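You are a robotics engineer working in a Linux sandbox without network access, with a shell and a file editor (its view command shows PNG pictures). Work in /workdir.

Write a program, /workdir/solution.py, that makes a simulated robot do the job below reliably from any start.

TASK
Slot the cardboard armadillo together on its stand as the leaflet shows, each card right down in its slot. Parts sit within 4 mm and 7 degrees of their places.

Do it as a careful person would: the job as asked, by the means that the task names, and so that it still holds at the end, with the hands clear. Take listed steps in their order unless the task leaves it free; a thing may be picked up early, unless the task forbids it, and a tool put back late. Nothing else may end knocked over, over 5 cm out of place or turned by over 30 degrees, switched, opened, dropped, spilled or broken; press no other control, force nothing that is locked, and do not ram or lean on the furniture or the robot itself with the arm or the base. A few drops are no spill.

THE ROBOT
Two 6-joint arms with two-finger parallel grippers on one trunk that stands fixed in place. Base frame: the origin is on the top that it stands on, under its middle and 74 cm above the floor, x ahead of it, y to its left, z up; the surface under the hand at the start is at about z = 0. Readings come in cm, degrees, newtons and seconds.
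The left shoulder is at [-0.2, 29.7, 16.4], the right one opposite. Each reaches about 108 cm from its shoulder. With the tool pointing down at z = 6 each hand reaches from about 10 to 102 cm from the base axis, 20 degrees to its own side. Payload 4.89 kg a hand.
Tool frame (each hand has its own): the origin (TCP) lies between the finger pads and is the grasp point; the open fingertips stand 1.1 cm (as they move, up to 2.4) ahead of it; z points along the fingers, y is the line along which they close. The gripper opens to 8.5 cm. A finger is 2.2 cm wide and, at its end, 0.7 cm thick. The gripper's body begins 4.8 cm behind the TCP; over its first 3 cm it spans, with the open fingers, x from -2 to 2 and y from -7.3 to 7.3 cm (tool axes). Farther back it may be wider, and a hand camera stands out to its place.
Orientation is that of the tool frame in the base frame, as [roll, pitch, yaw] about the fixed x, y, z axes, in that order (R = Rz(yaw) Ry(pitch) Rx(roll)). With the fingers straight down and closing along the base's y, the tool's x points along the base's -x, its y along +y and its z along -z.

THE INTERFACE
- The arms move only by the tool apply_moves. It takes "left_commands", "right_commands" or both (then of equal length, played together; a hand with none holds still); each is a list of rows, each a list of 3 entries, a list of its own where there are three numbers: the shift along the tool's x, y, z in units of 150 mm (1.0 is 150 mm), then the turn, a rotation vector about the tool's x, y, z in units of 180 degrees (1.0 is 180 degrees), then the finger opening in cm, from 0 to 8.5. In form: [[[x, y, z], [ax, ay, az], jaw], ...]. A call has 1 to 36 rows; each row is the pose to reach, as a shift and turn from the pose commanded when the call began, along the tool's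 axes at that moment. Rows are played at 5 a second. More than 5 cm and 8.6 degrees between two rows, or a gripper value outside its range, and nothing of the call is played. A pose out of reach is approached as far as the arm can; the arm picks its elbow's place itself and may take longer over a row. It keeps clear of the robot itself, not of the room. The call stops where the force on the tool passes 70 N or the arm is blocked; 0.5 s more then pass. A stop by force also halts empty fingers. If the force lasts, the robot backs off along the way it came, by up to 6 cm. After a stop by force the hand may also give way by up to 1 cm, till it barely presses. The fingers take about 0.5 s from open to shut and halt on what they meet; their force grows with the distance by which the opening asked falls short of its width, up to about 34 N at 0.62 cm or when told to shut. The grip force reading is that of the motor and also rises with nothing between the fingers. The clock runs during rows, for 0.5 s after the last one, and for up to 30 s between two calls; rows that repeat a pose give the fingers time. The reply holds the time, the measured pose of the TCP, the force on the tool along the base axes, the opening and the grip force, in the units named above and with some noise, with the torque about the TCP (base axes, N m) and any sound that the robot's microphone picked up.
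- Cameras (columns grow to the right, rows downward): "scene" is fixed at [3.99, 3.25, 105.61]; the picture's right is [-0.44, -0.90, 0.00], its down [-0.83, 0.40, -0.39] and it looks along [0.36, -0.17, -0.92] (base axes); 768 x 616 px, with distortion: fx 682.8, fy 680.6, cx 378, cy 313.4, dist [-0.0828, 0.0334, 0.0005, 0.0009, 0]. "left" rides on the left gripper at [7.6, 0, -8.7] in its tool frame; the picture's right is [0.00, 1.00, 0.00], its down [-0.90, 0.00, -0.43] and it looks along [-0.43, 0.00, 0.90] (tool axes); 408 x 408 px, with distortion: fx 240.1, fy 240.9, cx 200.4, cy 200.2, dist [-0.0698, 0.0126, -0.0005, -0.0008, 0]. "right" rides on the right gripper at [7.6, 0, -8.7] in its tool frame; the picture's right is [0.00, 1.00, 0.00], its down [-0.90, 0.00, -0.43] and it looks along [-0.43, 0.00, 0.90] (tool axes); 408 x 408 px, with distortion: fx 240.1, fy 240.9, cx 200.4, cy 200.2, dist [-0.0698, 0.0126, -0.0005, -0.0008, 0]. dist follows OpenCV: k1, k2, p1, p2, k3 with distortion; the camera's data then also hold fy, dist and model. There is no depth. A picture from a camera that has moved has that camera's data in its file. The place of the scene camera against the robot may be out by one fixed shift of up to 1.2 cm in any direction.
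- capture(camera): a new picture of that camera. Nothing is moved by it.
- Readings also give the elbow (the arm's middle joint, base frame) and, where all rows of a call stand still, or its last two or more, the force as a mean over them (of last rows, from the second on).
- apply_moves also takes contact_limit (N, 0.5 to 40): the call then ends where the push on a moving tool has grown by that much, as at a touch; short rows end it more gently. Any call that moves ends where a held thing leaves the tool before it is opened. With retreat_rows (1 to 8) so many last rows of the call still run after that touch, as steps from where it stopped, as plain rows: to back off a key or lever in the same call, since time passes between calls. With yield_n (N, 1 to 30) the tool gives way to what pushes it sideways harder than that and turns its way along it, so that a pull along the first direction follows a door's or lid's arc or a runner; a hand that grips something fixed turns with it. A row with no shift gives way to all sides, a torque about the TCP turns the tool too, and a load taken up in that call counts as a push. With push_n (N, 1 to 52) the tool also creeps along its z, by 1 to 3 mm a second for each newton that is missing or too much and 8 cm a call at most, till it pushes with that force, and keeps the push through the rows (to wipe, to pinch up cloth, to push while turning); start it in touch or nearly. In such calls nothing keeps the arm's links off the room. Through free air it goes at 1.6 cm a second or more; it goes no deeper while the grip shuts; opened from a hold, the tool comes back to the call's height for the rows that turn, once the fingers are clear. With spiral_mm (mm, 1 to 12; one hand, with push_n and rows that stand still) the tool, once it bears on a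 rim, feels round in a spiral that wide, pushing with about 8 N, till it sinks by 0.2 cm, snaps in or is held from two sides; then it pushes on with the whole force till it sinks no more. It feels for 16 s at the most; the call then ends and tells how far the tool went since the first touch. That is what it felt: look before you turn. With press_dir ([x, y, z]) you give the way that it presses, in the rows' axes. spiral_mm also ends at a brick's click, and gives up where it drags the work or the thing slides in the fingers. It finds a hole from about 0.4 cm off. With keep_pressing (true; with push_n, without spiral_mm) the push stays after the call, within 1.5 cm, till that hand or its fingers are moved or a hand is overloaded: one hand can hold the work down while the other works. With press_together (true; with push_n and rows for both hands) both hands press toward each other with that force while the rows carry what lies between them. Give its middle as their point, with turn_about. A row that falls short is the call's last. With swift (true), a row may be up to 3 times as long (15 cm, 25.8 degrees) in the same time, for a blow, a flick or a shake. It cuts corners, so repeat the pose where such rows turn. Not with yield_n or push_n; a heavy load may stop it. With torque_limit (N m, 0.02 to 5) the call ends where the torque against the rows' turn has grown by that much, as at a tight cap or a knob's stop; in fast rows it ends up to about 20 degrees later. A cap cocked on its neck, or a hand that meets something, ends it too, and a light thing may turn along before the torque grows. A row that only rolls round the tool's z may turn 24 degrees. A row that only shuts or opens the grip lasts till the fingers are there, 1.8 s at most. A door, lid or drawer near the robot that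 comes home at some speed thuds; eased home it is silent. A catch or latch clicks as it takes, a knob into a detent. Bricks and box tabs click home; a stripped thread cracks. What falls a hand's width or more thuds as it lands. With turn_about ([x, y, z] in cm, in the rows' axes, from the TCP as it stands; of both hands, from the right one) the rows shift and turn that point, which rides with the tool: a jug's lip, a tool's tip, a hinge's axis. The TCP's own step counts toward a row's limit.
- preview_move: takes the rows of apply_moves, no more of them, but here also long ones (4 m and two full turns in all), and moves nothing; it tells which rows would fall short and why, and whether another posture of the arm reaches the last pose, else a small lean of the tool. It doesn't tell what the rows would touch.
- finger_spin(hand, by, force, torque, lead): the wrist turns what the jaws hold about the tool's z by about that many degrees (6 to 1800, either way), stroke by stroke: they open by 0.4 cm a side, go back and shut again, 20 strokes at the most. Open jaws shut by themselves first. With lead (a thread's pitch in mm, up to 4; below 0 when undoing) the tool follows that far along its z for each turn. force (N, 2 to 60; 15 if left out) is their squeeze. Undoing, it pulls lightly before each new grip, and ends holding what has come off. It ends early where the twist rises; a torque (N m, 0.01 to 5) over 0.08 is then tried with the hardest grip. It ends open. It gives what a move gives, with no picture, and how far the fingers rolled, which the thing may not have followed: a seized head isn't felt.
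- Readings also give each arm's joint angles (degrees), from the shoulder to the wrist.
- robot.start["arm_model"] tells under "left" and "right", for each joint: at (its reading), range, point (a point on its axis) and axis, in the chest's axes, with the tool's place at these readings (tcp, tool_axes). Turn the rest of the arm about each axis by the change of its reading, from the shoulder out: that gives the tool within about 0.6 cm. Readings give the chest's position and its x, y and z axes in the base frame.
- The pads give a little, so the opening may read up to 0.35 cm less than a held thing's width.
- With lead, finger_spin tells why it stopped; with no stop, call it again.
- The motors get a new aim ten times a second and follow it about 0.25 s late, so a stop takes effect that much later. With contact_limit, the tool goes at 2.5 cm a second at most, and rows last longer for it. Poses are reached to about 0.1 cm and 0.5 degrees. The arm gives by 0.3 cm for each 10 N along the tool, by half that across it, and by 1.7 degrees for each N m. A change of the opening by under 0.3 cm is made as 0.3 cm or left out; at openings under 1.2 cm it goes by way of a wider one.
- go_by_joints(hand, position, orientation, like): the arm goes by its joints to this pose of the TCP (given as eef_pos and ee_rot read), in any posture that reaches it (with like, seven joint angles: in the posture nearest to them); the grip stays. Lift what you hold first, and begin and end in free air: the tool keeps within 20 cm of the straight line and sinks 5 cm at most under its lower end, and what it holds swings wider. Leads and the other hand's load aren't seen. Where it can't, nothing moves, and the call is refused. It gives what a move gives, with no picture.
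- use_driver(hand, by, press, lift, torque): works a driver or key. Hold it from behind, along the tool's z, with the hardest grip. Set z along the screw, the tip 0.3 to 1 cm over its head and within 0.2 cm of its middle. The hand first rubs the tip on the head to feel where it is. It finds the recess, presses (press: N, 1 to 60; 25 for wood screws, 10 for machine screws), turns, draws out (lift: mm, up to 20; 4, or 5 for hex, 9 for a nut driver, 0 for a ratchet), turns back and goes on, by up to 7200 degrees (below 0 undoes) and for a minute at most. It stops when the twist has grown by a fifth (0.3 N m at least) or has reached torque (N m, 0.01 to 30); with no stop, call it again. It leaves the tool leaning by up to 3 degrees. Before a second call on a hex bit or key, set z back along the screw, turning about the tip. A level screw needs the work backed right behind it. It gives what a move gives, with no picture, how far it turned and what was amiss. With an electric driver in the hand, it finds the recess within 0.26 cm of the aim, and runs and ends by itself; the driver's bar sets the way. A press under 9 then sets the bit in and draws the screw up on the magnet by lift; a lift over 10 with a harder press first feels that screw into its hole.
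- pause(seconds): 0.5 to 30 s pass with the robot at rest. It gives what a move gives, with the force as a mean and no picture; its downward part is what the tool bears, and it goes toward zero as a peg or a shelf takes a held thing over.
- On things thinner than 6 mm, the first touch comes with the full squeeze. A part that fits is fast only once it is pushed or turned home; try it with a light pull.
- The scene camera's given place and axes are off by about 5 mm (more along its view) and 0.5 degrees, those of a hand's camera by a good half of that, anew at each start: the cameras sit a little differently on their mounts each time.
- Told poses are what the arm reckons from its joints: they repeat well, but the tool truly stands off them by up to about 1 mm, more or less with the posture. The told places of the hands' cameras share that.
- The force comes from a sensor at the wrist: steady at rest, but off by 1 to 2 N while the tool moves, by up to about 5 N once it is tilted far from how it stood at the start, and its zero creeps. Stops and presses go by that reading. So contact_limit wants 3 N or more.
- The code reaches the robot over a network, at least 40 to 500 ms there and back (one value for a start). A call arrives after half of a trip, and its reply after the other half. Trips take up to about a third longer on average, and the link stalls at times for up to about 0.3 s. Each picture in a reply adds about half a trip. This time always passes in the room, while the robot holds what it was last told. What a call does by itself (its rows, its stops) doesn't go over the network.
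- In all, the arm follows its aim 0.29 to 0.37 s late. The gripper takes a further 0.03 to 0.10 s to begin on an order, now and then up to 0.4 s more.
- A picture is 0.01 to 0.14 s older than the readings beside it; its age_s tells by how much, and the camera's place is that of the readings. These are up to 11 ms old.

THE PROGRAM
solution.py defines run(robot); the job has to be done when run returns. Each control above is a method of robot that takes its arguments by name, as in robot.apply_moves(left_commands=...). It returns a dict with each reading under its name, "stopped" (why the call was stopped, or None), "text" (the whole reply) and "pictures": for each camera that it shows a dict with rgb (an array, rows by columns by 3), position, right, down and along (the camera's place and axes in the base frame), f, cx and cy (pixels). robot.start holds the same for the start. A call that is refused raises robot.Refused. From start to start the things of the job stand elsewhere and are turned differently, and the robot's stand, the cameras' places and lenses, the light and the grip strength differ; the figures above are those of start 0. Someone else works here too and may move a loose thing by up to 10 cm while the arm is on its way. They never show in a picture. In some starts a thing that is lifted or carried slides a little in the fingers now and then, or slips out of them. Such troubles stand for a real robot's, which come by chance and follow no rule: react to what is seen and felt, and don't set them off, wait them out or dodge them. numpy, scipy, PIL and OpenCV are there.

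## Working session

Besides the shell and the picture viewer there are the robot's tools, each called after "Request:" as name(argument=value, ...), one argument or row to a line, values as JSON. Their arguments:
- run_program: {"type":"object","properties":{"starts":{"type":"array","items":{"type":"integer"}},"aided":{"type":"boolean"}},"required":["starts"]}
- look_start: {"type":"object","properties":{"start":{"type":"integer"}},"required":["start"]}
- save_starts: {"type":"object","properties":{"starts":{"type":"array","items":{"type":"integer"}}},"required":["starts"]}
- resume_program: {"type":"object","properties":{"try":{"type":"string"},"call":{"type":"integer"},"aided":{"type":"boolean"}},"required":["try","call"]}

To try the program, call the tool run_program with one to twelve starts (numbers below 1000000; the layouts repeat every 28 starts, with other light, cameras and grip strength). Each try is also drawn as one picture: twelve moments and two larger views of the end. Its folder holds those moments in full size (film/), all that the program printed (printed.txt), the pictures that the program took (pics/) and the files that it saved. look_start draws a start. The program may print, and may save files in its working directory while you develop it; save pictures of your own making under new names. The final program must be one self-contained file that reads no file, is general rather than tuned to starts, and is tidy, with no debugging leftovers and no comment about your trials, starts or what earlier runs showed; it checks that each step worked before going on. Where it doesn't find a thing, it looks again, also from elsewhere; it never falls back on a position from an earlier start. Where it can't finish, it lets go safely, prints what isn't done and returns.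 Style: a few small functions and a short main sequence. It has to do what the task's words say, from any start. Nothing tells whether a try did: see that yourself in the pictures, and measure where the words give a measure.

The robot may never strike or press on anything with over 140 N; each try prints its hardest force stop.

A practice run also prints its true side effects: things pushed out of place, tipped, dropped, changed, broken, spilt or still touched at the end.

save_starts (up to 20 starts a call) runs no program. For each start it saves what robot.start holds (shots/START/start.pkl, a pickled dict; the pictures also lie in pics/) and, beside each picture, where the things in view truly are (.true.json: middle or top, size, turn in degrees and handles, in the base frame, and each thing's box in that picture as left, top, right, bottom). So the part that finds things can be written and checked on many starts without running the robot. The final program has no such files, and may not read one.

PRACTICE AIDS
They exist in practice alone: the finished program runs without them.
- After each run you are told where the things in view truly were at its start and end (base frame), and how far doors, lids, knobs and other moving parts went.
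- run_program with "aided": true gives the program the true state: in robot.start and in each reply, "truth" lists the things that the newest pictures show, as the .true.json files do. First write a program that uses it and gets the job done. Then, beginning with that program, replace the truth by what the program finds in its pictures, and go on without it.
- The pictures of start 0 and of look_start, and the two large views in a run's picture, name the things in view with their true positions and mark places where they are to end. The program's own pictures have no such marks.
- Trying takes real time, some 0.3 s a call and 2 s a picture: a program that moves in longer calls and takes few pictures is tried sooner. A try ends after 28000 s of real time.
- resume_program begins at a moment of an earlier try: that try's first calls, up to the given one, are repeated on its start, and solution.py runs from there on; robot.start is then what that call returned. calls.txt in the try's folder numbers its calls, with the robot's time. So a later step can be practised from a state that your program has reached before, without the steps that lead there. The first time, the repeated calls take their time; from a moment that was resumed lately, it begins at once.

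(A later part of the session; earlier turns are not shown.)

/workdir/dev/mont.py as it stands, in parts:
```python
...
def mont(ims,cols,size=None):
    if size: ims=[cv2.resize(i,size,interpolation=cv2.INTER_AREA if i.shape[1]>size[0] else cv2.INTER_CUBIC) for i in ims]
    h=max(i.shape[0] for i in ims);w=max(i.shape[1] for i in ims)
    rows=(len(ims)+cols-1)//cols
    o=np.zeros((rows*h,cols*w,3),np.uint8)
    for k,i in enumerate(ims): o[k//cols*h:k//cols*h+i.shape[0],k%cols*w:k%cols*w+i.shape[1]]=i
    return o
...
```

View /workdir/view/a.png

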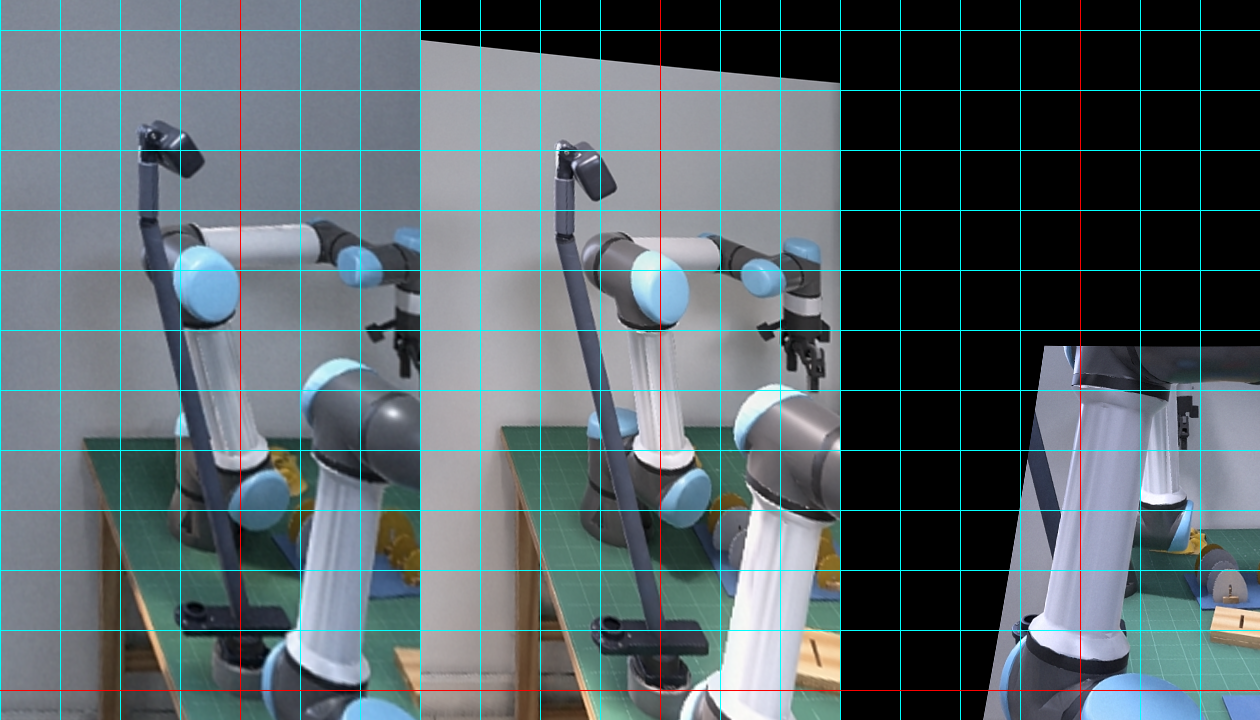

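Request:
run_program(
  starts=[0,4,7,9,11,12,14,15,20,21,24,26],
  aided=true,
)

```text
start 0: the program ran to its end; ended at 81 s after 40 calls; force stops 0; side effects: none; picture: runs/010_start0/film.png
truly, at the start (base frame, cm): slotted stand middle [36.2, -6.2, 1.2], turned 159.0 degrees; leg card middle [38.7, 23.3, 4.0], turned -93.0 degrees; leg card middle [38.4, 17.8, 4.0], turned -93.0 degrees; small gold band middle [42.0, -23.8, 3.7], turned -98.0 degrees; small silver band middle [27.5, -26.5, 4.4], turned -98.0 degrees; large gold band middle [40.6, -33.3, 4.8], turned -98.0 degrees; large silver band middle [26.8, -31.3, 5.0], turned -98.0 degrees; large gold band middle [26.1, -36.0, 4.8], turned -98.0 degrees; small silver band middle [28.2, -21.8, 4.4], turned -98.0 degrees; small gold band middle [41.3, -28.6, 3.7], turned -98.0 degrees; ear card middle [26.7, 23.8, 3.9], turned -93.0 degrees; black tail ring middle [26.4, 18.3, 2.9], turned -93.0 degrees; long body card middle [32.9, 29.5, 4.3], turned 177.0 degrees; armadillo leaflet middle [61.0, -2.0, 13.3], turned -90.0 degrees; band board middle [34.0, -29.9, 1.0], turned -98.0 degrees; yellow duster middle [24.2, -62.8, 1.5], its own corners [[33.6, -69.1, 0.1], [30.9, -54.0, 2.0], [14.4, -58.0, 0.1], [21.9, -73.4, 0.1]], 30% lying open
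truly, at the end (base frame, cm): slotted stand middle [36.2, -6.2, 1.2], turned 159.0 degrees; leg card middle [38.7, 23.3, 4.0], turned -93.0 degrees; leg card middle [38.4, 17.8, 4.0], turned -93.0 degrees; small gold band middle [42.0, -23.8, 3.7], turned -98.0 degrees; small silver band middle [27.5, -26.5, 4.4], turned -98.0 degrees; large gold band middle [40.6, -33.3, 4.8], turned -98.0 degrees; large silver band middle [26.8, -31.3, 5.0], turned -98.0 degrees; large gold band middle [26.1, -36.0, 4.8], turned -98.0 degrees; small silver band middle [28.2, -21.8, 4.4], turned -98.0 degrees; small gold band middle [41.3, -28.6, 3.7], turned -98.0 degrees; ear card middle [26.7, 23.8, 3.9], turned -93.0 degrees; black tail ring middle [26.4, 18.3, 2.9], turned -93.0 degrees; long body card middle [32.9, 29.5, 4.3], turned 177.0 degrees; red painting t-shirt middle [31.9, 58.7, 3.2], its own corners (two of the hem, then the upper outer ends) [[31.4, 66.6, 0.1], [32.4, 59.4, 0.1], [22.1, 53.8, 0.1], [39.6, 64.2, 0.1]], the middle of its top edge [29.7, 50.4, 0.5], 21% lying open; band board middle [34.0, -29.9, 1.0], turned -98.0 degrees; body board middle [32.7, 23.5, 1.0], turned -93.0 degrees

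start 4: the program ran to its end; ended at 74 s after 40 calls; force stops 0; side effects: none; picture: runs/010_start4/film.png
truly, at the start (base frame, cm): slotted stand middle [29.6, -2.1, 1.2], turned 96.0 degrees; leg card middle [34.0, 20.0, 4.0], turned -90.0 degrees; leg card middle [34.0, 14.5, 4.0], turned -90.0 degrees; small gold band middle [35.0, -25.5, 3.7], turned -81.0 degrees; large gold band middle [36.5, -35.0, 4.8], turned -81.0 degrees; large silver band middle [22.7, -37.1, 5.0], turned -81.0 degrees; small silver band middle [21.2, -27.6, 4.4], turned -81.0 degrees; small gold band middle [35.7, -30.2, 3.7], turned -81.0 degrees; ear card middle [22.0, 20.0, 3.9], turned -90.0 degrees; black tail ring middle [22.0, 14.5, 2.9], turned -90.0 degrees; long body card middle [27.9, 26.0, 4.3], turned -180.0 degrees; armadillo leaflet middle [56.4, -8.3, 13.3], turned -89.0 degrees; band board middle [29.2, -33.7, 1.0], turned -81.0 degrees; body board middle [28.0, 20.0, 1.0], turned -90.0 degrees
truly, at the end (base frame, cm): slotted stand middle [29.6, -2.1, 1.2], turned 96.0 degrees; leg card middle [34.0, 20.0, 4.0], turned -90.0 degrees; leg card middle [34.0, 14.5, 4.0], turned -90.0 degrees; small gold band middle [35.0, -25.5, 3.7], turned -81.0 degrees; small silver band middle [21.9, -32.4, 4.4], turned -81.0 degrees; large gold band middle [36.5, -35.0, 4.8], turned -81.0 degrees; large silver band middle [22.7, -37.1, 5.0], turned -81.0 degrees; large gold band middle [23.4, -41.9, 4.8], turned -81.0 degrees; small silver band middle [21.2, -27.6, 4.4], turned -81.0 degrees; small gold band middle [35.7, -30.2, 3.7], turned -81.0 degrees; ear card middle [22.0, 20.0, 3.9], turned -90.0 degrees; black tail ring middle [22.0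, 14.5, 2.9], turned -90.0 degrees; long body card middle [27.9, 26.0, 4.3], turned -180.0 degrees; red painting t-shirt middle [26.9, 53.7, 3.2], its own corners (two of the hem, then the upper outer ends) [[26.4, 61.6, 0.1], [27.4, 54.4, 0.1], [17.1, 48.8, 0.1], [34.6, 59.2, 0.1]], the middle of its top edge [24.7, 45.4, 0.5], 21% lying open; band board middle [29.2, -33.7, 1.0], turned -81.0 degrees; body board middle [28.0, 20.0, 1.0], turned -90.0 degrees

start 7: the program ran to its end; ended at 65 s after 40 calls; force stops 0; side effects: none; picture: runs/010_start7/film.png
truly, at the start (base frame, cm): slotted stand middle [35.9, 2.1, 1.2], turned -174.0 degrees; leg card middle [38.7, 23.4, 4.0], turned -92.0 degrees; leg card middle [38.5, 17.9, 4.0], turned -92.0 degrees; small gold band middle [40.5, -24.3, 3.7], turned -95.0 degrees; small silver band middle [26.1, -27.8, 4.4], turned -95.0 degrees; large gold band middle [39.7, -33.9, 4.8], turned -95.0 degrees; large silver band middle [25.7, -32.6, 5.0], turned -95.0 degrees; large gold band middle [25.3, -37.4, 4.8], turned -95.0 degrees; small silver band middle [26.6, -23.1, 4.4], turned -95.0 degrees; small gold band middle [40.1, -29.1, 3.7], turned -95.0 degrees; ear card middle [26.7, 23.8, 3.9], turned -92.0 degrees; black tail ring middle [26.6, 18.3, 2.9], turned -92.0 degrees; long body card middle [32.8, 29.6, 4.3], turned 178.0 degrees; armadillo leaflet middle [60.2, 2.3, 13.3], turned -91.0 degrees; band board middle [32.9, -30.9, 1.0], turned -95.0 degrees; body board middle [32.7, 23.6, 1.0], turned -92.0 degrees
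truly, at the end (base frame, cm): slotted stand middle [35.9, 2.1, 1.2], turned -174.0 degrees; leg card middle [38.7, 23.4, 4.0], turned -92.0 degrees; leg card middle [38.5, 17.9, 4.0], turned -92.0 degrees; small gold band middle [40.5, -24.3, 3.7], turned -95.0 degrees; small silver band middle [26.1, -27.8, 4.4], turned -95.0 degrees; large gold band middle [39.7, -33.9, 4.8], turned -95.0 degrees; large silver band middle [25.7, -32.6, 5.0], turned -95.0 degrees; large gold band middle [25.3, -37.4, 4.8], turned -95.0 degrees; small silver band middle [26.6, -23.1, 4.4], turned -95.0 degrees; small gold band middle [40.1, -29.1, 3.7], turned -95.0 degrees; ear card middle [26.7, 23.8, 3.9], turned -92.0 degrees; black tail ring middle [26.6, 18.3, 2.9], turned -92.0 degrees; long body card middle [32.8, 29.6, 4.3], turned 178.0 degrees; red painting t-shirt middle [31.9, 58.7, 3.2], its own corners (two of the hem, then the upper outer ends) [[31.4, 66.6, 0.1], [32.4, 59.4, 0.1], [22.1, 53.8, 0.1], [39.6, 64.2, 0.1]], the middle of its top edge [29.7, 50.4, 0.5], 21% lying open; band board middle [32.9, -30.9, 1.0], turned -95.0 degrees; body board middle [32.7, 23.6, 1.0], turned -92.0 degrees

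start 9: the program ran to its end; ended at 67 s after 40 calls; force stops 0; side effects: none; picture: runs/010_start9/film.png
truly, at the start (base frame, cm): slotted stand middle [43.1, 2.6, 1.2], turned 100.0 degrees; leg card middle [43.6, 29.1, 4.0], turned -93.0 degrees; leg card middle [43.3, 23.7, 4.0], turned -93.0 degrees; small gold band middle [45.0, -17.8, 3.7], turned -90.0 degrees; small silver band middle [31.0, -22.6, 4.4], turned -90.0 degrees; large gold band middle [45.0, -27.4, 4.8], turned -90.0 degrees; large silver band middle [31.0, -27.4, 5.0], turned -90.0 degrees; large gold band middle [31.0, -32.2, 4.8], turned -90.0 degrees; small silver band middle [31.0, -17.8, 4.4], turned -90.0 degrees; small gold band middle [45.0, -22.6, 3.7], turned -90.0 degrees; ear card middle [31.6, 29.8, 3.9], turned -93.0 degrees; black tail ring middle [31.3, 24.3, 2.9], turned -93.0 degrees; long body card middle [37.8, 35.5, 4.3], turned 177.0 degrees; armadillo leaflet middle [66.0, 3.0, 13.3], turned -90.0 degrees; band board middle [38.0, -25.0, 1.0], turned -90.0 degrees; body board middle [37.6, 29.5, 1.0], turned -93.0 degrees
truly, at the end (base frame, cm): slotted stand middle [43.1, 2.6, 1.2], turned 100.0 degrees; leg card middle [43.6, 29.1, 4.0], turned -93.0 degrees; leg card middle [43.3, 23.7, 4.0], turned -93.0 degrees; small gold band middle [45.0, -17.8, 3.7], turned -90.0 degrees; small silver band middle [31.0, -22.6, 4.4], turned -90.0 degrees; large gold band middle [45.0, -27.4, 4.8], turned -90.0 degrees; large silver band middle [31.0, -27.4, 5.0], turned -90.0 degrees; large gold band middle [31.0, -32.2, 4.8], turned -90.0 degrees; small silver band middle [31.0, -17.8, 4.4], turned -90.0 degrees; small gold band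 middle [45.0, -22.6, 3.7], turned -90.0 degrees; ear card middle [31.6, 29.8, 3.9], turned -93.0 degrees; black tail ring middle [31.3, 24.3, 2.9], turned -93.0 degrees; long body card middle [37.8, 35.5, 4.3], turned 177.0 degrees; red painting t-shirt middle [36.9, 63.7, 3.2], its own corners (two of the hem, then the upper outer ends) [[36.4, 71.6, 0.1], [37.4, 64.4, 0.1], [27.1, 58.8, 0.1], [44.6, 69.2, 0.1]], the middle of its top edge [34.7, 55.4, 0.5], 21% lying open; body board middle [37.6, 29.5, 1.0], turned -93.0 degrees; yellow duster middle [29.2, -57.8, 1.5], its own corners [[38.6, -64.1, 0.1], [35.9, -49.1, 2.0], [19.4, -53.0, 0.1], [26.9, -68.4, 0.1]], 30% lying open

start 11: the program ran to its end; ended at 68 s after 40 calls; force stops 0; side effects: none; picture: runs/010_start11/film.png
truly, at the start (base frame, cm): slotted stand middle [35.5, -7.3, 1.2], turned -109.0 degrees; leg card middle [39.0, 15.0, 4.0], turned -90.0 degrees; leg card middle [39.0, 9.5, 4.0], turned -90.0 degrees; small gold band middle [41.0, -32.8, 3.7], turned -91.0 degrees; small silver band middle [26.8, -37.3, 4.4], turned -91.0 degrees; large gold band middle [40.7, -42.4, 4.8], turned -91.0 degrees; large silver band middle [26.7, -42.1, 5.0], turned -91.0 degrees; large gold band middle [26.6, -46.8, 4.8], turned -91.0 degrees; small silver band middle [27.0, -32.5, 4.4], turned -91.0 degrees; small gold band middle [40.8, -37.6, 3.7], turned -91.0 degrees; ear card middle [27.0, 15.0, 3.9], turned -90.0 degrees; black tail ring middle [27.0, 9.5, 2.9], turned -90.0 degrees; long body card middle [32.9, 21.0, 4.3], turned -180.0 degrees; armadillo leaflet middle [61.4, -14.1, 13.3], turned -90.0 degrees; yellow duster middle [24.2, -72.8, 1.5],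 its own corners [[33.6, -79.1, 0.1], [30.9, -64.0, 2.0], [14.4, -68.0, 0.1], [21.9, -83.4, 0.1]], 30% lying open; body board middle [33.0, 15.0, 1.0], turned -90.0 degrees
truly, at the end (base frame, cm): slotted stand middle [35.5, -7.3, 1.2], turned -109.0 degrees; leg card middle [39.0, 15.0, 4.0], turned -90.0 degrees; leg card middle [39.0, 9.5, 4.0], turned -90.0 degrees; small gold band middle [41.0, -32.8, 3.7], turned -91.0 degrees; small silver band middle [26.8, -37.3, 4.4], turned -91.0 degrees; large gold band middle [40.7, -42.4, 4.8], turned -91.0 degrees; large silver band middle [26.7, -42.1, 5.0], turned -91.0 degrees; large gold band middle [26.6, -46.8, 4.8], turned -91.0 degrees; small silver band middle [27.0, -32.5, 4.4], turned -91.0 degrees; small gold band middle [40.8, -37.6, 3.7], turned -91.0 degrees; ear card middle [27.0, 15.0, 3.9], turned -90.0 degrees; black tail ring middle [27.0, 9.5, 2.9], turned -90.0 degrees; long body card middle [32.9, 21.0, 4.3], turned -180.0 degrees; red painting t-shirt middle [31.9, 48.7, 3.2], its own corners (two of the hem, then the upper outer ends) [[31.4, 56.6, 0.1], [32.4, 49.4, 0.1], [22.1, 43.8, 0.1], [39.6, 54.2, 0.1]], the middle of its top edge [29.7, 40.4, 0.5], 21% lying open; band board middle [33.8, -39.8, 1.0], turned -91.0 degrees

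start 12: the program ran to its end; ended at 67 s after 40 calls; force stops 0; side effects: none; picture: runs/010_start12/film.png
truly, at the start (base frame, cm): slotted stand middle [29.3, -3.9, 1.2], turned 37.0 degrees; leg card middle [39.0, 25.0, 4.0], turned -90.0 degrees; leg card middle [39.0, 19.5, 4.0], turned -90.0 degrees; small gold band middle [42.5, -22.3, 3.7], turned -90.0 degrees; small silver band middle [28.5, -27.2, 4.4], turned -90.0 degrees; large gold band middle [42.5, -31.9, 4.8], turned -90.0 degrees; large silver band middle [28.5, -32.0, 5.0], turned -90.0 degrees; large gold band middle [28.5, -36.8, 4.8], turned -90.0 degrees; small silver band middle [28.5, -22.4, 4.4], turned -90.0 degrees; small gold band middle [42.5, -27.1, 3.7], turned -90.0 degrees; ear card middle [27.0, 25.0, 3.9], turned -90.0 degrees; black tail ring middle [27.0, 19.5, 2.9], turned -90.0 degrees; long body card middle [32.9, 31.0, 4.3], turned 180.0 degrees; armadillo leaflet middle [61.2, -2.6, 13.3], turned -91.0 degrees; body board middle [33.0, 25.0, 1.0], turned -90.0 degrees; band board middle [35.5, -29.5, 1.0], turned -90.0 degrees
truly, at the end (base frame, cm): slotted stand middle [29.3, -3.9, 1.2], turned 37.0 degrees; leg card middle [39.0, 25.0, 4.0], turned -90.0 degrees; leg card middle [39.0, 19.5, 4.0], turned -90.0 degrees; small gold band middle [42.5, -22.3, 3.7], turned -90.0 degrees; small silver band middle [28.5, -27.2, 4.4], turned -90.0 degrees; large gold band middle [42.5, -31.9, 4.8], turned -90.0 degrees; large silver band middle [28.5, -32.0, 5.0], turned -90.0 degrees; large gold band middle [28.5, -36.8, 4.8], turned -90.0 degrees; small silver band middle [28.5, -22.4, 4.4], turned -90.0 degrees; small gold band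 middle [42.5, -27.1, 3.7], turned -90.0 degrees; ear card middle [27.0, 25.0, 3.9], turned -90.0 degrees; black tail ring middle [27.0, 19.5, 2.9], turned -90.0 degrees; long body card middle [32.9, 31.0, 4.3], turned 180.0 degrees; red painting t-shirt middle [31.9, 58.7, 3.2], its own corners (two of the hem, then the upper outer ends) [[31.4, 66.6, 0.1], [32.4, 59.4, 0.1], [22.1, 53.8, 0.1], [39.6, 64.2, 0.1]], the middle of its top edge [29.7, 50.4, 0.5], 21% lying open; band board middle [35.5, -29.5, 1.0], turned -90.0 degrees; body board middle [33.0, 25.0, 1.0], turned -90.0 degrees

start 14: the program ran to its end; ended at 78 s after 40 calls; force stops 0; side effects: none; picture: runs/010_start14/film.png
truly, at the start (base frame, cm): slotted stand middle [34.6, -0.8, 1.2], turned 123.0 degrees; leg card middle [38.9, 23.4, 4.0], turned -93.0 degrees; leg card middle [38.6, 17.9, 4.0], turned -93.0 degrees; small gold band middle [39.3, -20.6, 3.7], turned -85.0 degrees; small silver band middle [25.7, -26.5, 4.4], turned -85.0 degrees; large gold band middle [40.1, -30.1, 4.8], turned -85.0 degrees; large silver band middle [26.1, -31.3, 5.0], turned -85.0 degrees; large gold band middle [26.5, -36.1, 4.8], turned -85.0 degrees; small silver band middle [25.3, -21.7, 4.4], turned -85.0 degrees; small gold band middle [39.7, -25.4, 3.7], turned -85.0 degrees; ear card middle [26.9, 24.0, 3.9], turned -93.0 degrees; black tail ring middle [26.6, 18.5, 2.9], turned -93.0 degrees; long body card middle [33.1, 29.7, 4.3], turned 177.0 degrees; armadillo leaflet middle [61.0, -2.0, 13.3], turned -90.0 degrees; body board middle [32.9, 23.7, 1.0], turned -93.0 degrees; band board middle [32.9, -28.3, 1.0], turned -85.0 degrees
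truly, at the end (base frame, cm): slotted stand middle [34.6, -0.8, 1.2], turned 123.0 degrees; leg card middle [38.9, 23.4, 4.0], turned -93.0 degrees; leg card middle [38.6, 17.9, 4.0], turned -93.0 degrees; small gold band middle [39.3, -20.6, 3.7], turned -85.0 degrees; small silver band middle [25.7, -26.5, 4.4], turned -85.0 degrees; large gold band middle [40.1, -30.1, 4.8], turned -85.0 degrees; large silver band middle [26.1, -31.3, 5.0], turned -85.0 degrees; large gold band middle [26.5, -36.1, 4.8], turned -85.0 degrees; small silver band middle [25.3, -21.7, 4.4], turned -85.0 degrees; small gold band middle [39.7, -25.4, 3.7], turned -85.0 degrees; ear card middle [26.9, 24.0, 3.9], turned -93.0 degrees; black tail ring middle [26.6, 18.5, 2.9], turned -93.0 degrees; long body card middle [33.1, 29.7, 4.3], turned 177.0 degrees; red painting t-shirt middle [31.9, 58.7, 3.2], its own corners (two of the hem, then the upper outer ends) [[31.4, 66.6, 0.1], [32.4, 59.4, 0.1], [22.1, 53.8, 0.1], [39.6, 64.2, 0.1]], the middle of its top edge [29.7, 50.4, 0.5], 21% lying open; band board middle [32.9, -28.3, 1.0], turned -85.0 degrees; body board middle [32.9, 23.7, 1.0], turned -93.0 degrees

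start 15: the program ran to its end; ended at 65 s after 40 calls; force stops 0; side effects: none; picture: runs/010_start15/film.png
truly, at the start (base frame, cm): slotted stand middle [33.4, -14.3, 1.2], turned -74.0 degrees; leg card middle [38.7, 15.1, 4.0], turned -92.0 degrees; leg card middle [38.5, 9.6, 4.0], turned -92.0 degrees; small gold band middle [39.1, -31.0, 3.7], turned -78.0 degrees; small silver band middle [26.5, -38.7, 4.4], turned -78.0 degrees; large gold band middle [41.2, -40.4, 4.8], turned -78.0 degrees; large silver band middle [27.5, -43.4, 5.0], turned -78.0 degrees; large gold band middle [28.5, -48.1, 4.8], turned -78.0 degrees; small silver band middle [25.4, -34.0, 4.4], turned -78.0 degrees; small gold band middle [40.1, -35.7, 3.7], turned -78.0 degrees; ear card middle [26.7, 15.6, 3.9], turned -92.0 degrees; black tail ring middle [26.5, 10.1, 2.9], turned -92.0 degrees; long body card middle [32.9, 21.3, 4.3], turned 178.0 degrees; yellow duster middle [24.2, -72.8, 1.5], its own corners [[33.6, -79.1, 0.1], [30.9, -64.0, 2.0], [14.4, -68.0, 0.1], [21.9, -83.4, 0.1]], 30% lying open; armadillo leaflet middle [61.0, -12.0, 13.3], turned -90.0 degrees; body board middle [32.7, 15.3, 1.0], turned -92.0 degrees
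truly, at the end (base frame, cm): slotted stand middle [33.4, -14.3, 1.2], turned -74.0 degrees; leg card middle [38.7, 15.1, 4.0], turned -92.0 degrees; leg card middle [38.5, 9.6, 4.0], turned -92.0 degrees; small gold band middle [39.1, -31.0, 3.7], turned -78.0 degrees; small silver band middle [26.5, -38.7, 4.4], turned -78.0 degrees; large gold band middle [41.2, -40.4, 4.8], turned -78.0 degrees; large silver band middle [27.5, -43.4, 5.0], turned -78.0 degrees; large gold band middle [28.5, -48.1, 4.8], turned -78.0 degrees; small silver band middle [25.4, -34.0, 4.4], turned -78.0 degrees; small gold band middle [40.1, -35.7, 3.7], turned -78.0 degrees; ear card middle [26.7, 15.6, 3.9], turned -92.0 degrees; black tail ring middle [26.5, 10.1, 2.9], turned -92.0 degrees; long body card middle [32.9, 21.3, 4.3], turned 178.0 degrees; red painting t-shirt middle [31.9, 48.7, 3.2], its own corners (two of the hem, then the upper outer ends) [[31.4, 56.6, 0.1], [32.4, 49.4, 0.1], [22.1, 43.8, 0.1], [39.6, 54.2, 0.1]], the middle of its top edge [29.7, 40.4, 0.5], 21% lying open; band board middle [33.8, -39.5, 1.0], turned -78.0 degrees

start 20: the program ran to its end; ended at 67 s after 40 calls; force stops 0; side effects: none; picture: runs/010_start20/film.png
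truly, at the start (base frame, cm): slotted stand middle [33.7, 2.5, 1.2], turned -158.0 degrees; leg card middle [38.2, 26.5, 4.0], turned -99.0 degrees; leg card middle [37.3, 21.0, 4.0], turned -99.0 degrees; small gold band middle [40.3, -17.7, 3.7], turned -89.0 degrees; small silver band middle [26.4, -22.9, 4.4], turned -89.0 degrees; large gold band middle [40.5, -27.3, 4.8], turned -89.0 degrees; large silver band middle [26.5, -27.7, 5.0], turned -89.0 degrees; large gold band middle [26.6, -32.5, 4.8], turned -89.0 degrees; small silver band middle [26.3, -18.1, 4.4], turned -89.0 degrees; small gold band middle [40.4, -22.5, 3.7], turned -89.0 degrees; ear card middle [26.3, 28.3, 3.9], turned -99.0 degrees; black tail ring middle [25.5, 22.9, 2.9], turned -99.0 degrees; long body card middle [33.1, 33.3, 4.3], turned 171.0 degrees; armadillo leaflet middle [61.0, 4.1, 13.3], turned -90.0 degrees; band board middle [33.5, -25.1, 1.0], turned -89.0 degrees; body board middle [32.2, 27.4, 1.0], turned -99.0 degrees
truly, at the end (base frame, cm): slotted stand middle [33.7, 2.5, 1.2], turned -158.0 degrees; leg card middle [38.2, 26.5, 4.0], turned -99.0 degrees; leg card middle [37.3, 21.0, 4.0], turned -99.0 degrees; small gold band middle [40.3, -17.7, 3.7], turned -89.0 degrees; small silver band middle [26.4, -22.9, 4.4], turned -89.0 degrees; large gold band middle [40.5, -27.3, 4.8], turned -89.0 degrees; large silver band middle [26.5, -27.7, 5.0], turned -89.0 degrees; large gold band middle [26.6, -32.5, 4.8], turned -89.0 degrees; small silver band middle [26.3, -18.1, 4.4], turned -89.0 degrees; small gold band middle [40.4, -22.5, 3.7], turned -89.0 degrees; ear card middle [26.3, 28.3, 3.9], turned -99.0 degrees; black tail ring middle [25.5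, 22.9, 2.9], turned -99.0 degrees; long body card middle [33.1, 33.3, 4.3], turned 171.0 degrees; red painting t-shirt middle [31.9, 63.7, 3.2], its own corners (two of the hem, then the upper outer ends) [[31.4, 71.6, 0.1], [32.4, 64.4, 0.1], [22.1, 58.8, 0.1], [39.6, 69.2, 0.1]], the middle of its top edge [29.7, 55.4, 0.5], 21% lying open; body board middle [32.2, 27.4, 1.0], turned -99.0 degrees; yellow duster middle [24.2, -57.8, 1.5], its own corners [[33.6, -64.1, 0.1], [30.9, -49.0, 2.0], [14.4, -53.0, 0.1], [21.9, -68.4, 0.1]], 30% lying open

start 21: the program ran to its end; ended at 67 s after 40 calls; force stops 0; side effects: none; picture: runs/010_start21/film.png
truly, at the start (base frame, cm): slotted stand middle [26.2, -8.8, 1.2], turned -81.0 degrees; leg card middle [32.9, 17.9, 4.0], turned -99.0 degrees; leg card middle [32.0, 12.4, 4.0], turned -99.0 degrees; small gold band middle [36.9, -26.4, 3.7], turned -92.0 degrees; small silver band middle [22.7, -30.6, 4.4], turned -92.0 degrees; large gold band middle [36.5, -36.0, 4.8], turned -92.0 degrees; large silver band middle [22.5, -35.4, 5.0], turned -92.0 degrees; large gold band middle [22.3, -40.2, 4.8], turned -92.0 degrees; small silver band middle [22.9, -25.8, 4.4], turned -92.0 degrees; small gold band middle [36.7, -31.2, 3.7], turned -92.0 degrees; ear card middle [21.1, 19.8, 3.9], turned -99.0 degrees; black tail ring middle [20.2, 14.4, 2.9], turned -99.0 degrees; long body card middle [27.9, 24.8, 4.3], turned 171.0 degrees; armadillo leaflet middle [56.0, -7.0, 13.3], turned -90.0 degrees; band board middle [29.6, -33.3, 1.0], turned -92.0 degrees; body board middle [27.0, 18.8, 1.0], turned -99.0 degrees
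truly, at the end (base frame, cm): slotted stand middle [26.2, -8.8, 1.2], turned -81.0 degrees; leg card middle [32.9, 17.9, 4.0], turned -99.0 degrees; leg card middle [32.0, 12.4, 4.0], turned -99.0 degrees; small gold band middle [36.9, -26.4, 3.7], turned -92.0 degrees; small silver band middle [22.7, -30.6, 4.4], turned -92.0 degrees; large gold band middle [36.5, -36.0, 4.8], turned -92.0 degrees; large silver band middle [22.5, -35.4, 5.0], turned -92.0 degrees; large gold band middle [22.3, -40.2, 4.8], turned -92.0 degrees; small silver band middle [22.9, -25.8, 4.4], turned -92.0 degrees; small gold band middle [36.7, -31.2, 3.7], turned -92.0 degrees; ear card middle [21.1, 19.8, 3.9], turned -99.0 degrees; black tail ring middle [20.2, 14.4, 2.9], turned -99.0 degrees; long body card middle [27.9, 24.8, 4.3], turned 171.0 degrees; red painting t-shirt middle [26.9, 53.7, 3.2], its own corners (two of the hem, then the upper outer ends) [[26.4, 61.6, 0.1], [27.4, 54.4, 0.1], [17.1, 48.8, 0.1], [34.6, 59.2, 0.1]], the middle of its top edge [24.7, 45.4, 0.5], 21% lying open; band board middle [29.6, -33.3, 1.0], turned -92.0 degrees

start 24: the program ran to its end; ended at 66 s after 40 calls; force stops 0; side effects: none; picture: runs/010_start24/film.png
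truly, at the start (base frame, cm): slotted stand middle [28.9, -6.1, 1.2], turned -124.0 degrees; leg card middle [34.0, 20.0, 4.0], turned -90.0 degrees; leg card middle [34.0, 14.5, 4.0], turned -90.0 degrees; small gold band middle [36.3, -25.2, 3.7], turned -90.0 degrees; small silver band middle [22.3, -30.0, 4.4], turned -90.0 degrees; large gold band middle [36.3, -34.8, 4.8], turned -90.0 degrees; large silver band middle [22.3, -34.8, 5.0], turned -90.0 degrees; large gold band middle [22.3, -39.6, 4.8], turned -90.0 degrees; small silver band middle [22.3, -25.2, 4.4], turned -90.0 degrees; small gold band middle [36.3, -30.0, 3.7], turned -90.0 degrees; ear card middle [22.0, 20.0, 3.9], turned -90.0 degrees; black tail ring middle [22.0, 14.5, 2.9], turned -90.0 degrees; long body card middle [27.9, 26.0, 4.3], turned -180.0 degrees; armadillo leaflet middle [56.0, -7.0, 13.3], turned -90.0 degrees; band board middle [29.3, -32.4, 1.0], turned -90.0 degrees; body board middle [28.0, 20.0, 1.0], turned -90.0 degrees
truly, at the end (base frame, cm): slotted stand middle [28.9, -6.1, 1.2], turned -124.0 degrees; leg card middle [34.0, 20.0, 4.0], turned -90.0 degrees; leg card middle [34.0, 14.5, 4.0], turned -90.0 degrees; small gold band middle [36.3, -25.2, 3.7], turned -90.0 degrees; small silver band middle [22.3, -30.0, 4.4], turned -90.0 degrees; large gold band middle [36.3, -34.8, 4.8], turned -90.0 degrees; large silver band middle [22.3, -34.8, 5.0], turned -90.0 degrees; large gold band middle [22.3, -39.6, 4.8], turned -90.0 degrees; small silver band middle [22.3, -25.2, 4.4], turned -90.0 degrees; small gold band middle [36.3, -30.0, 3.7], turned -90.0 degrees; ear card middle [22.0, 20.0, 3.9], turned -90.0 degrees; black tail ring middle [22.0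, 14.5, 2.9], turned -90.0 degrees; long body card middle [27.9, 26.0, 4.3], turned -180.0 degrees; red painting t-shirt middle [26.9, 53.7, 3.2], its own corners (two of the hem, then the upper outer ends) [[26.4, 61.6, 0.1], [27.4, 54.4, 0.1], [17.1, 48.8, 0.1], [34.6, 59.2, 0.1]], the middle of its top edge [24.7, 45.4, 0.5], 21% lying open; band board middle [29.3, -32.4, 1.0], turned -90.0 degrees; body board middle [28.0, 20.0, 1.0], turned -90.0 degrees

start 26: the program ran to its end; ended at 68 s after 40 calls; force stops 0; side effects: none; picture: runs/010_start26/film.png
truly, at the start (base frame, cm): slotted stand middle [31.2, -6.7, 1.2], turned -160.0 degrees; leg card middle [39.0, 25.0, 4.0], turned -90.0 degrees; leg card middle [39.0, 19.5, 4.0], turned -90.0 degrees; small gold band middle [39.4, -21.0, 3.7], turned -90.0 degrees; small silver band middle [25.4, -25.9, 4.4], turned -90.0 degrees; large gold band middle [39.4, -30.6, 4.8], turned -90.0 degrees; large silver band middle [25.4, -30.7, 5.0], turned -90.0 degrees; large gold band middle [25.4, -35.5, 4.8], turned -90.0 degrees; small silver band middle [25.4, -21.1, 4.4], turned -90.0 degrees; small gold band middle [39.4, -25.8, 3.7], turned -90.0 degrees; ear card middle [27.0, 25.0, 3.9], turned -90.0 degrees; black tail ring middle [27.0, 19.5, 2.9], turned -90.0 degrees; long body card middle [32.9, 31.0, 4.3], turned -180.0 degrees; armadillo leaflet middle [61.1, 4.0, 13.3], turned -89.0 degrees; body board middle [33.0, 25.0, 1.0], turned -90.0 degrees
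truly, at the end (base frame, cm): slotted stand middle [31.2, -6.7, 1.2], turned -160.0 degrees; leg card middle [39.0, 25.0, 4.0], turned -90.0 degrees; leg card middle [39.0, 19.5, 4.0], turned -90.0 degrees; small gold band middle [39.4, -21.0, 3.7], turned -90.0 degrees; small silver band middle [25.4, -25.9, 4.4], turned -90.0 degrees; large gold band middle [39.4, -30.6, 4.8], turned -90.0 degrees; large silver band middle [25.4, -30.7, 5.0], turned -90.0 degrees; large gold band middle [25.4, -35.5, 4.8], turned -90.0 degrees; small silver band middle [25.4, -21.1, 4.4], turned -90.0 degrees; small gold band middle [39.4, -25.8, 3.7], turned -90.0 degrees; ear card middle [27.0, 25.0, 3.9], turned -90.0 degrees; black tail ring middle [27.0, 19.5, 2.9], turned -90.0 degrees; long body card middle [32.9, 31.0, 4.3], turned -180.0 degrees; red painting t-shirt middle [31.9, 58.7, 3.2], its own corners (two of the hem, then the upper outer ends) [[31.4, 66.6, 0.1], [32.4, 59.4, 0.1], [22.1, 53.8, 0.1], [39.6, 64.2, 0.1]], the middle of its top edge [29.7, 50.4, 0.5], 21% lying open; band board middle [32.4, -28.2, 1.0], turned -90.0 degrees; body board middle [33.0, 25.0, 1.0], turned -90.0 degrees
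```

```bash
cd /workdir
python3 - <<'E'
import sys,glob; sys.path.insert(0,'dev')
from vis import *; from mont import mont
ims=[]
for d in sorted(glob.glob('runs/010_*')):
    L=pickle.load(open(d+'/log.pkl','rb'))
    ims+= [L[k]['pic']['rgb'][:260,:,::-1] for k in (0,1,3)]
cv2.imwrite('view/a.png',mont(ims,6,(300,191)))
E
```

```text
(no output)
```

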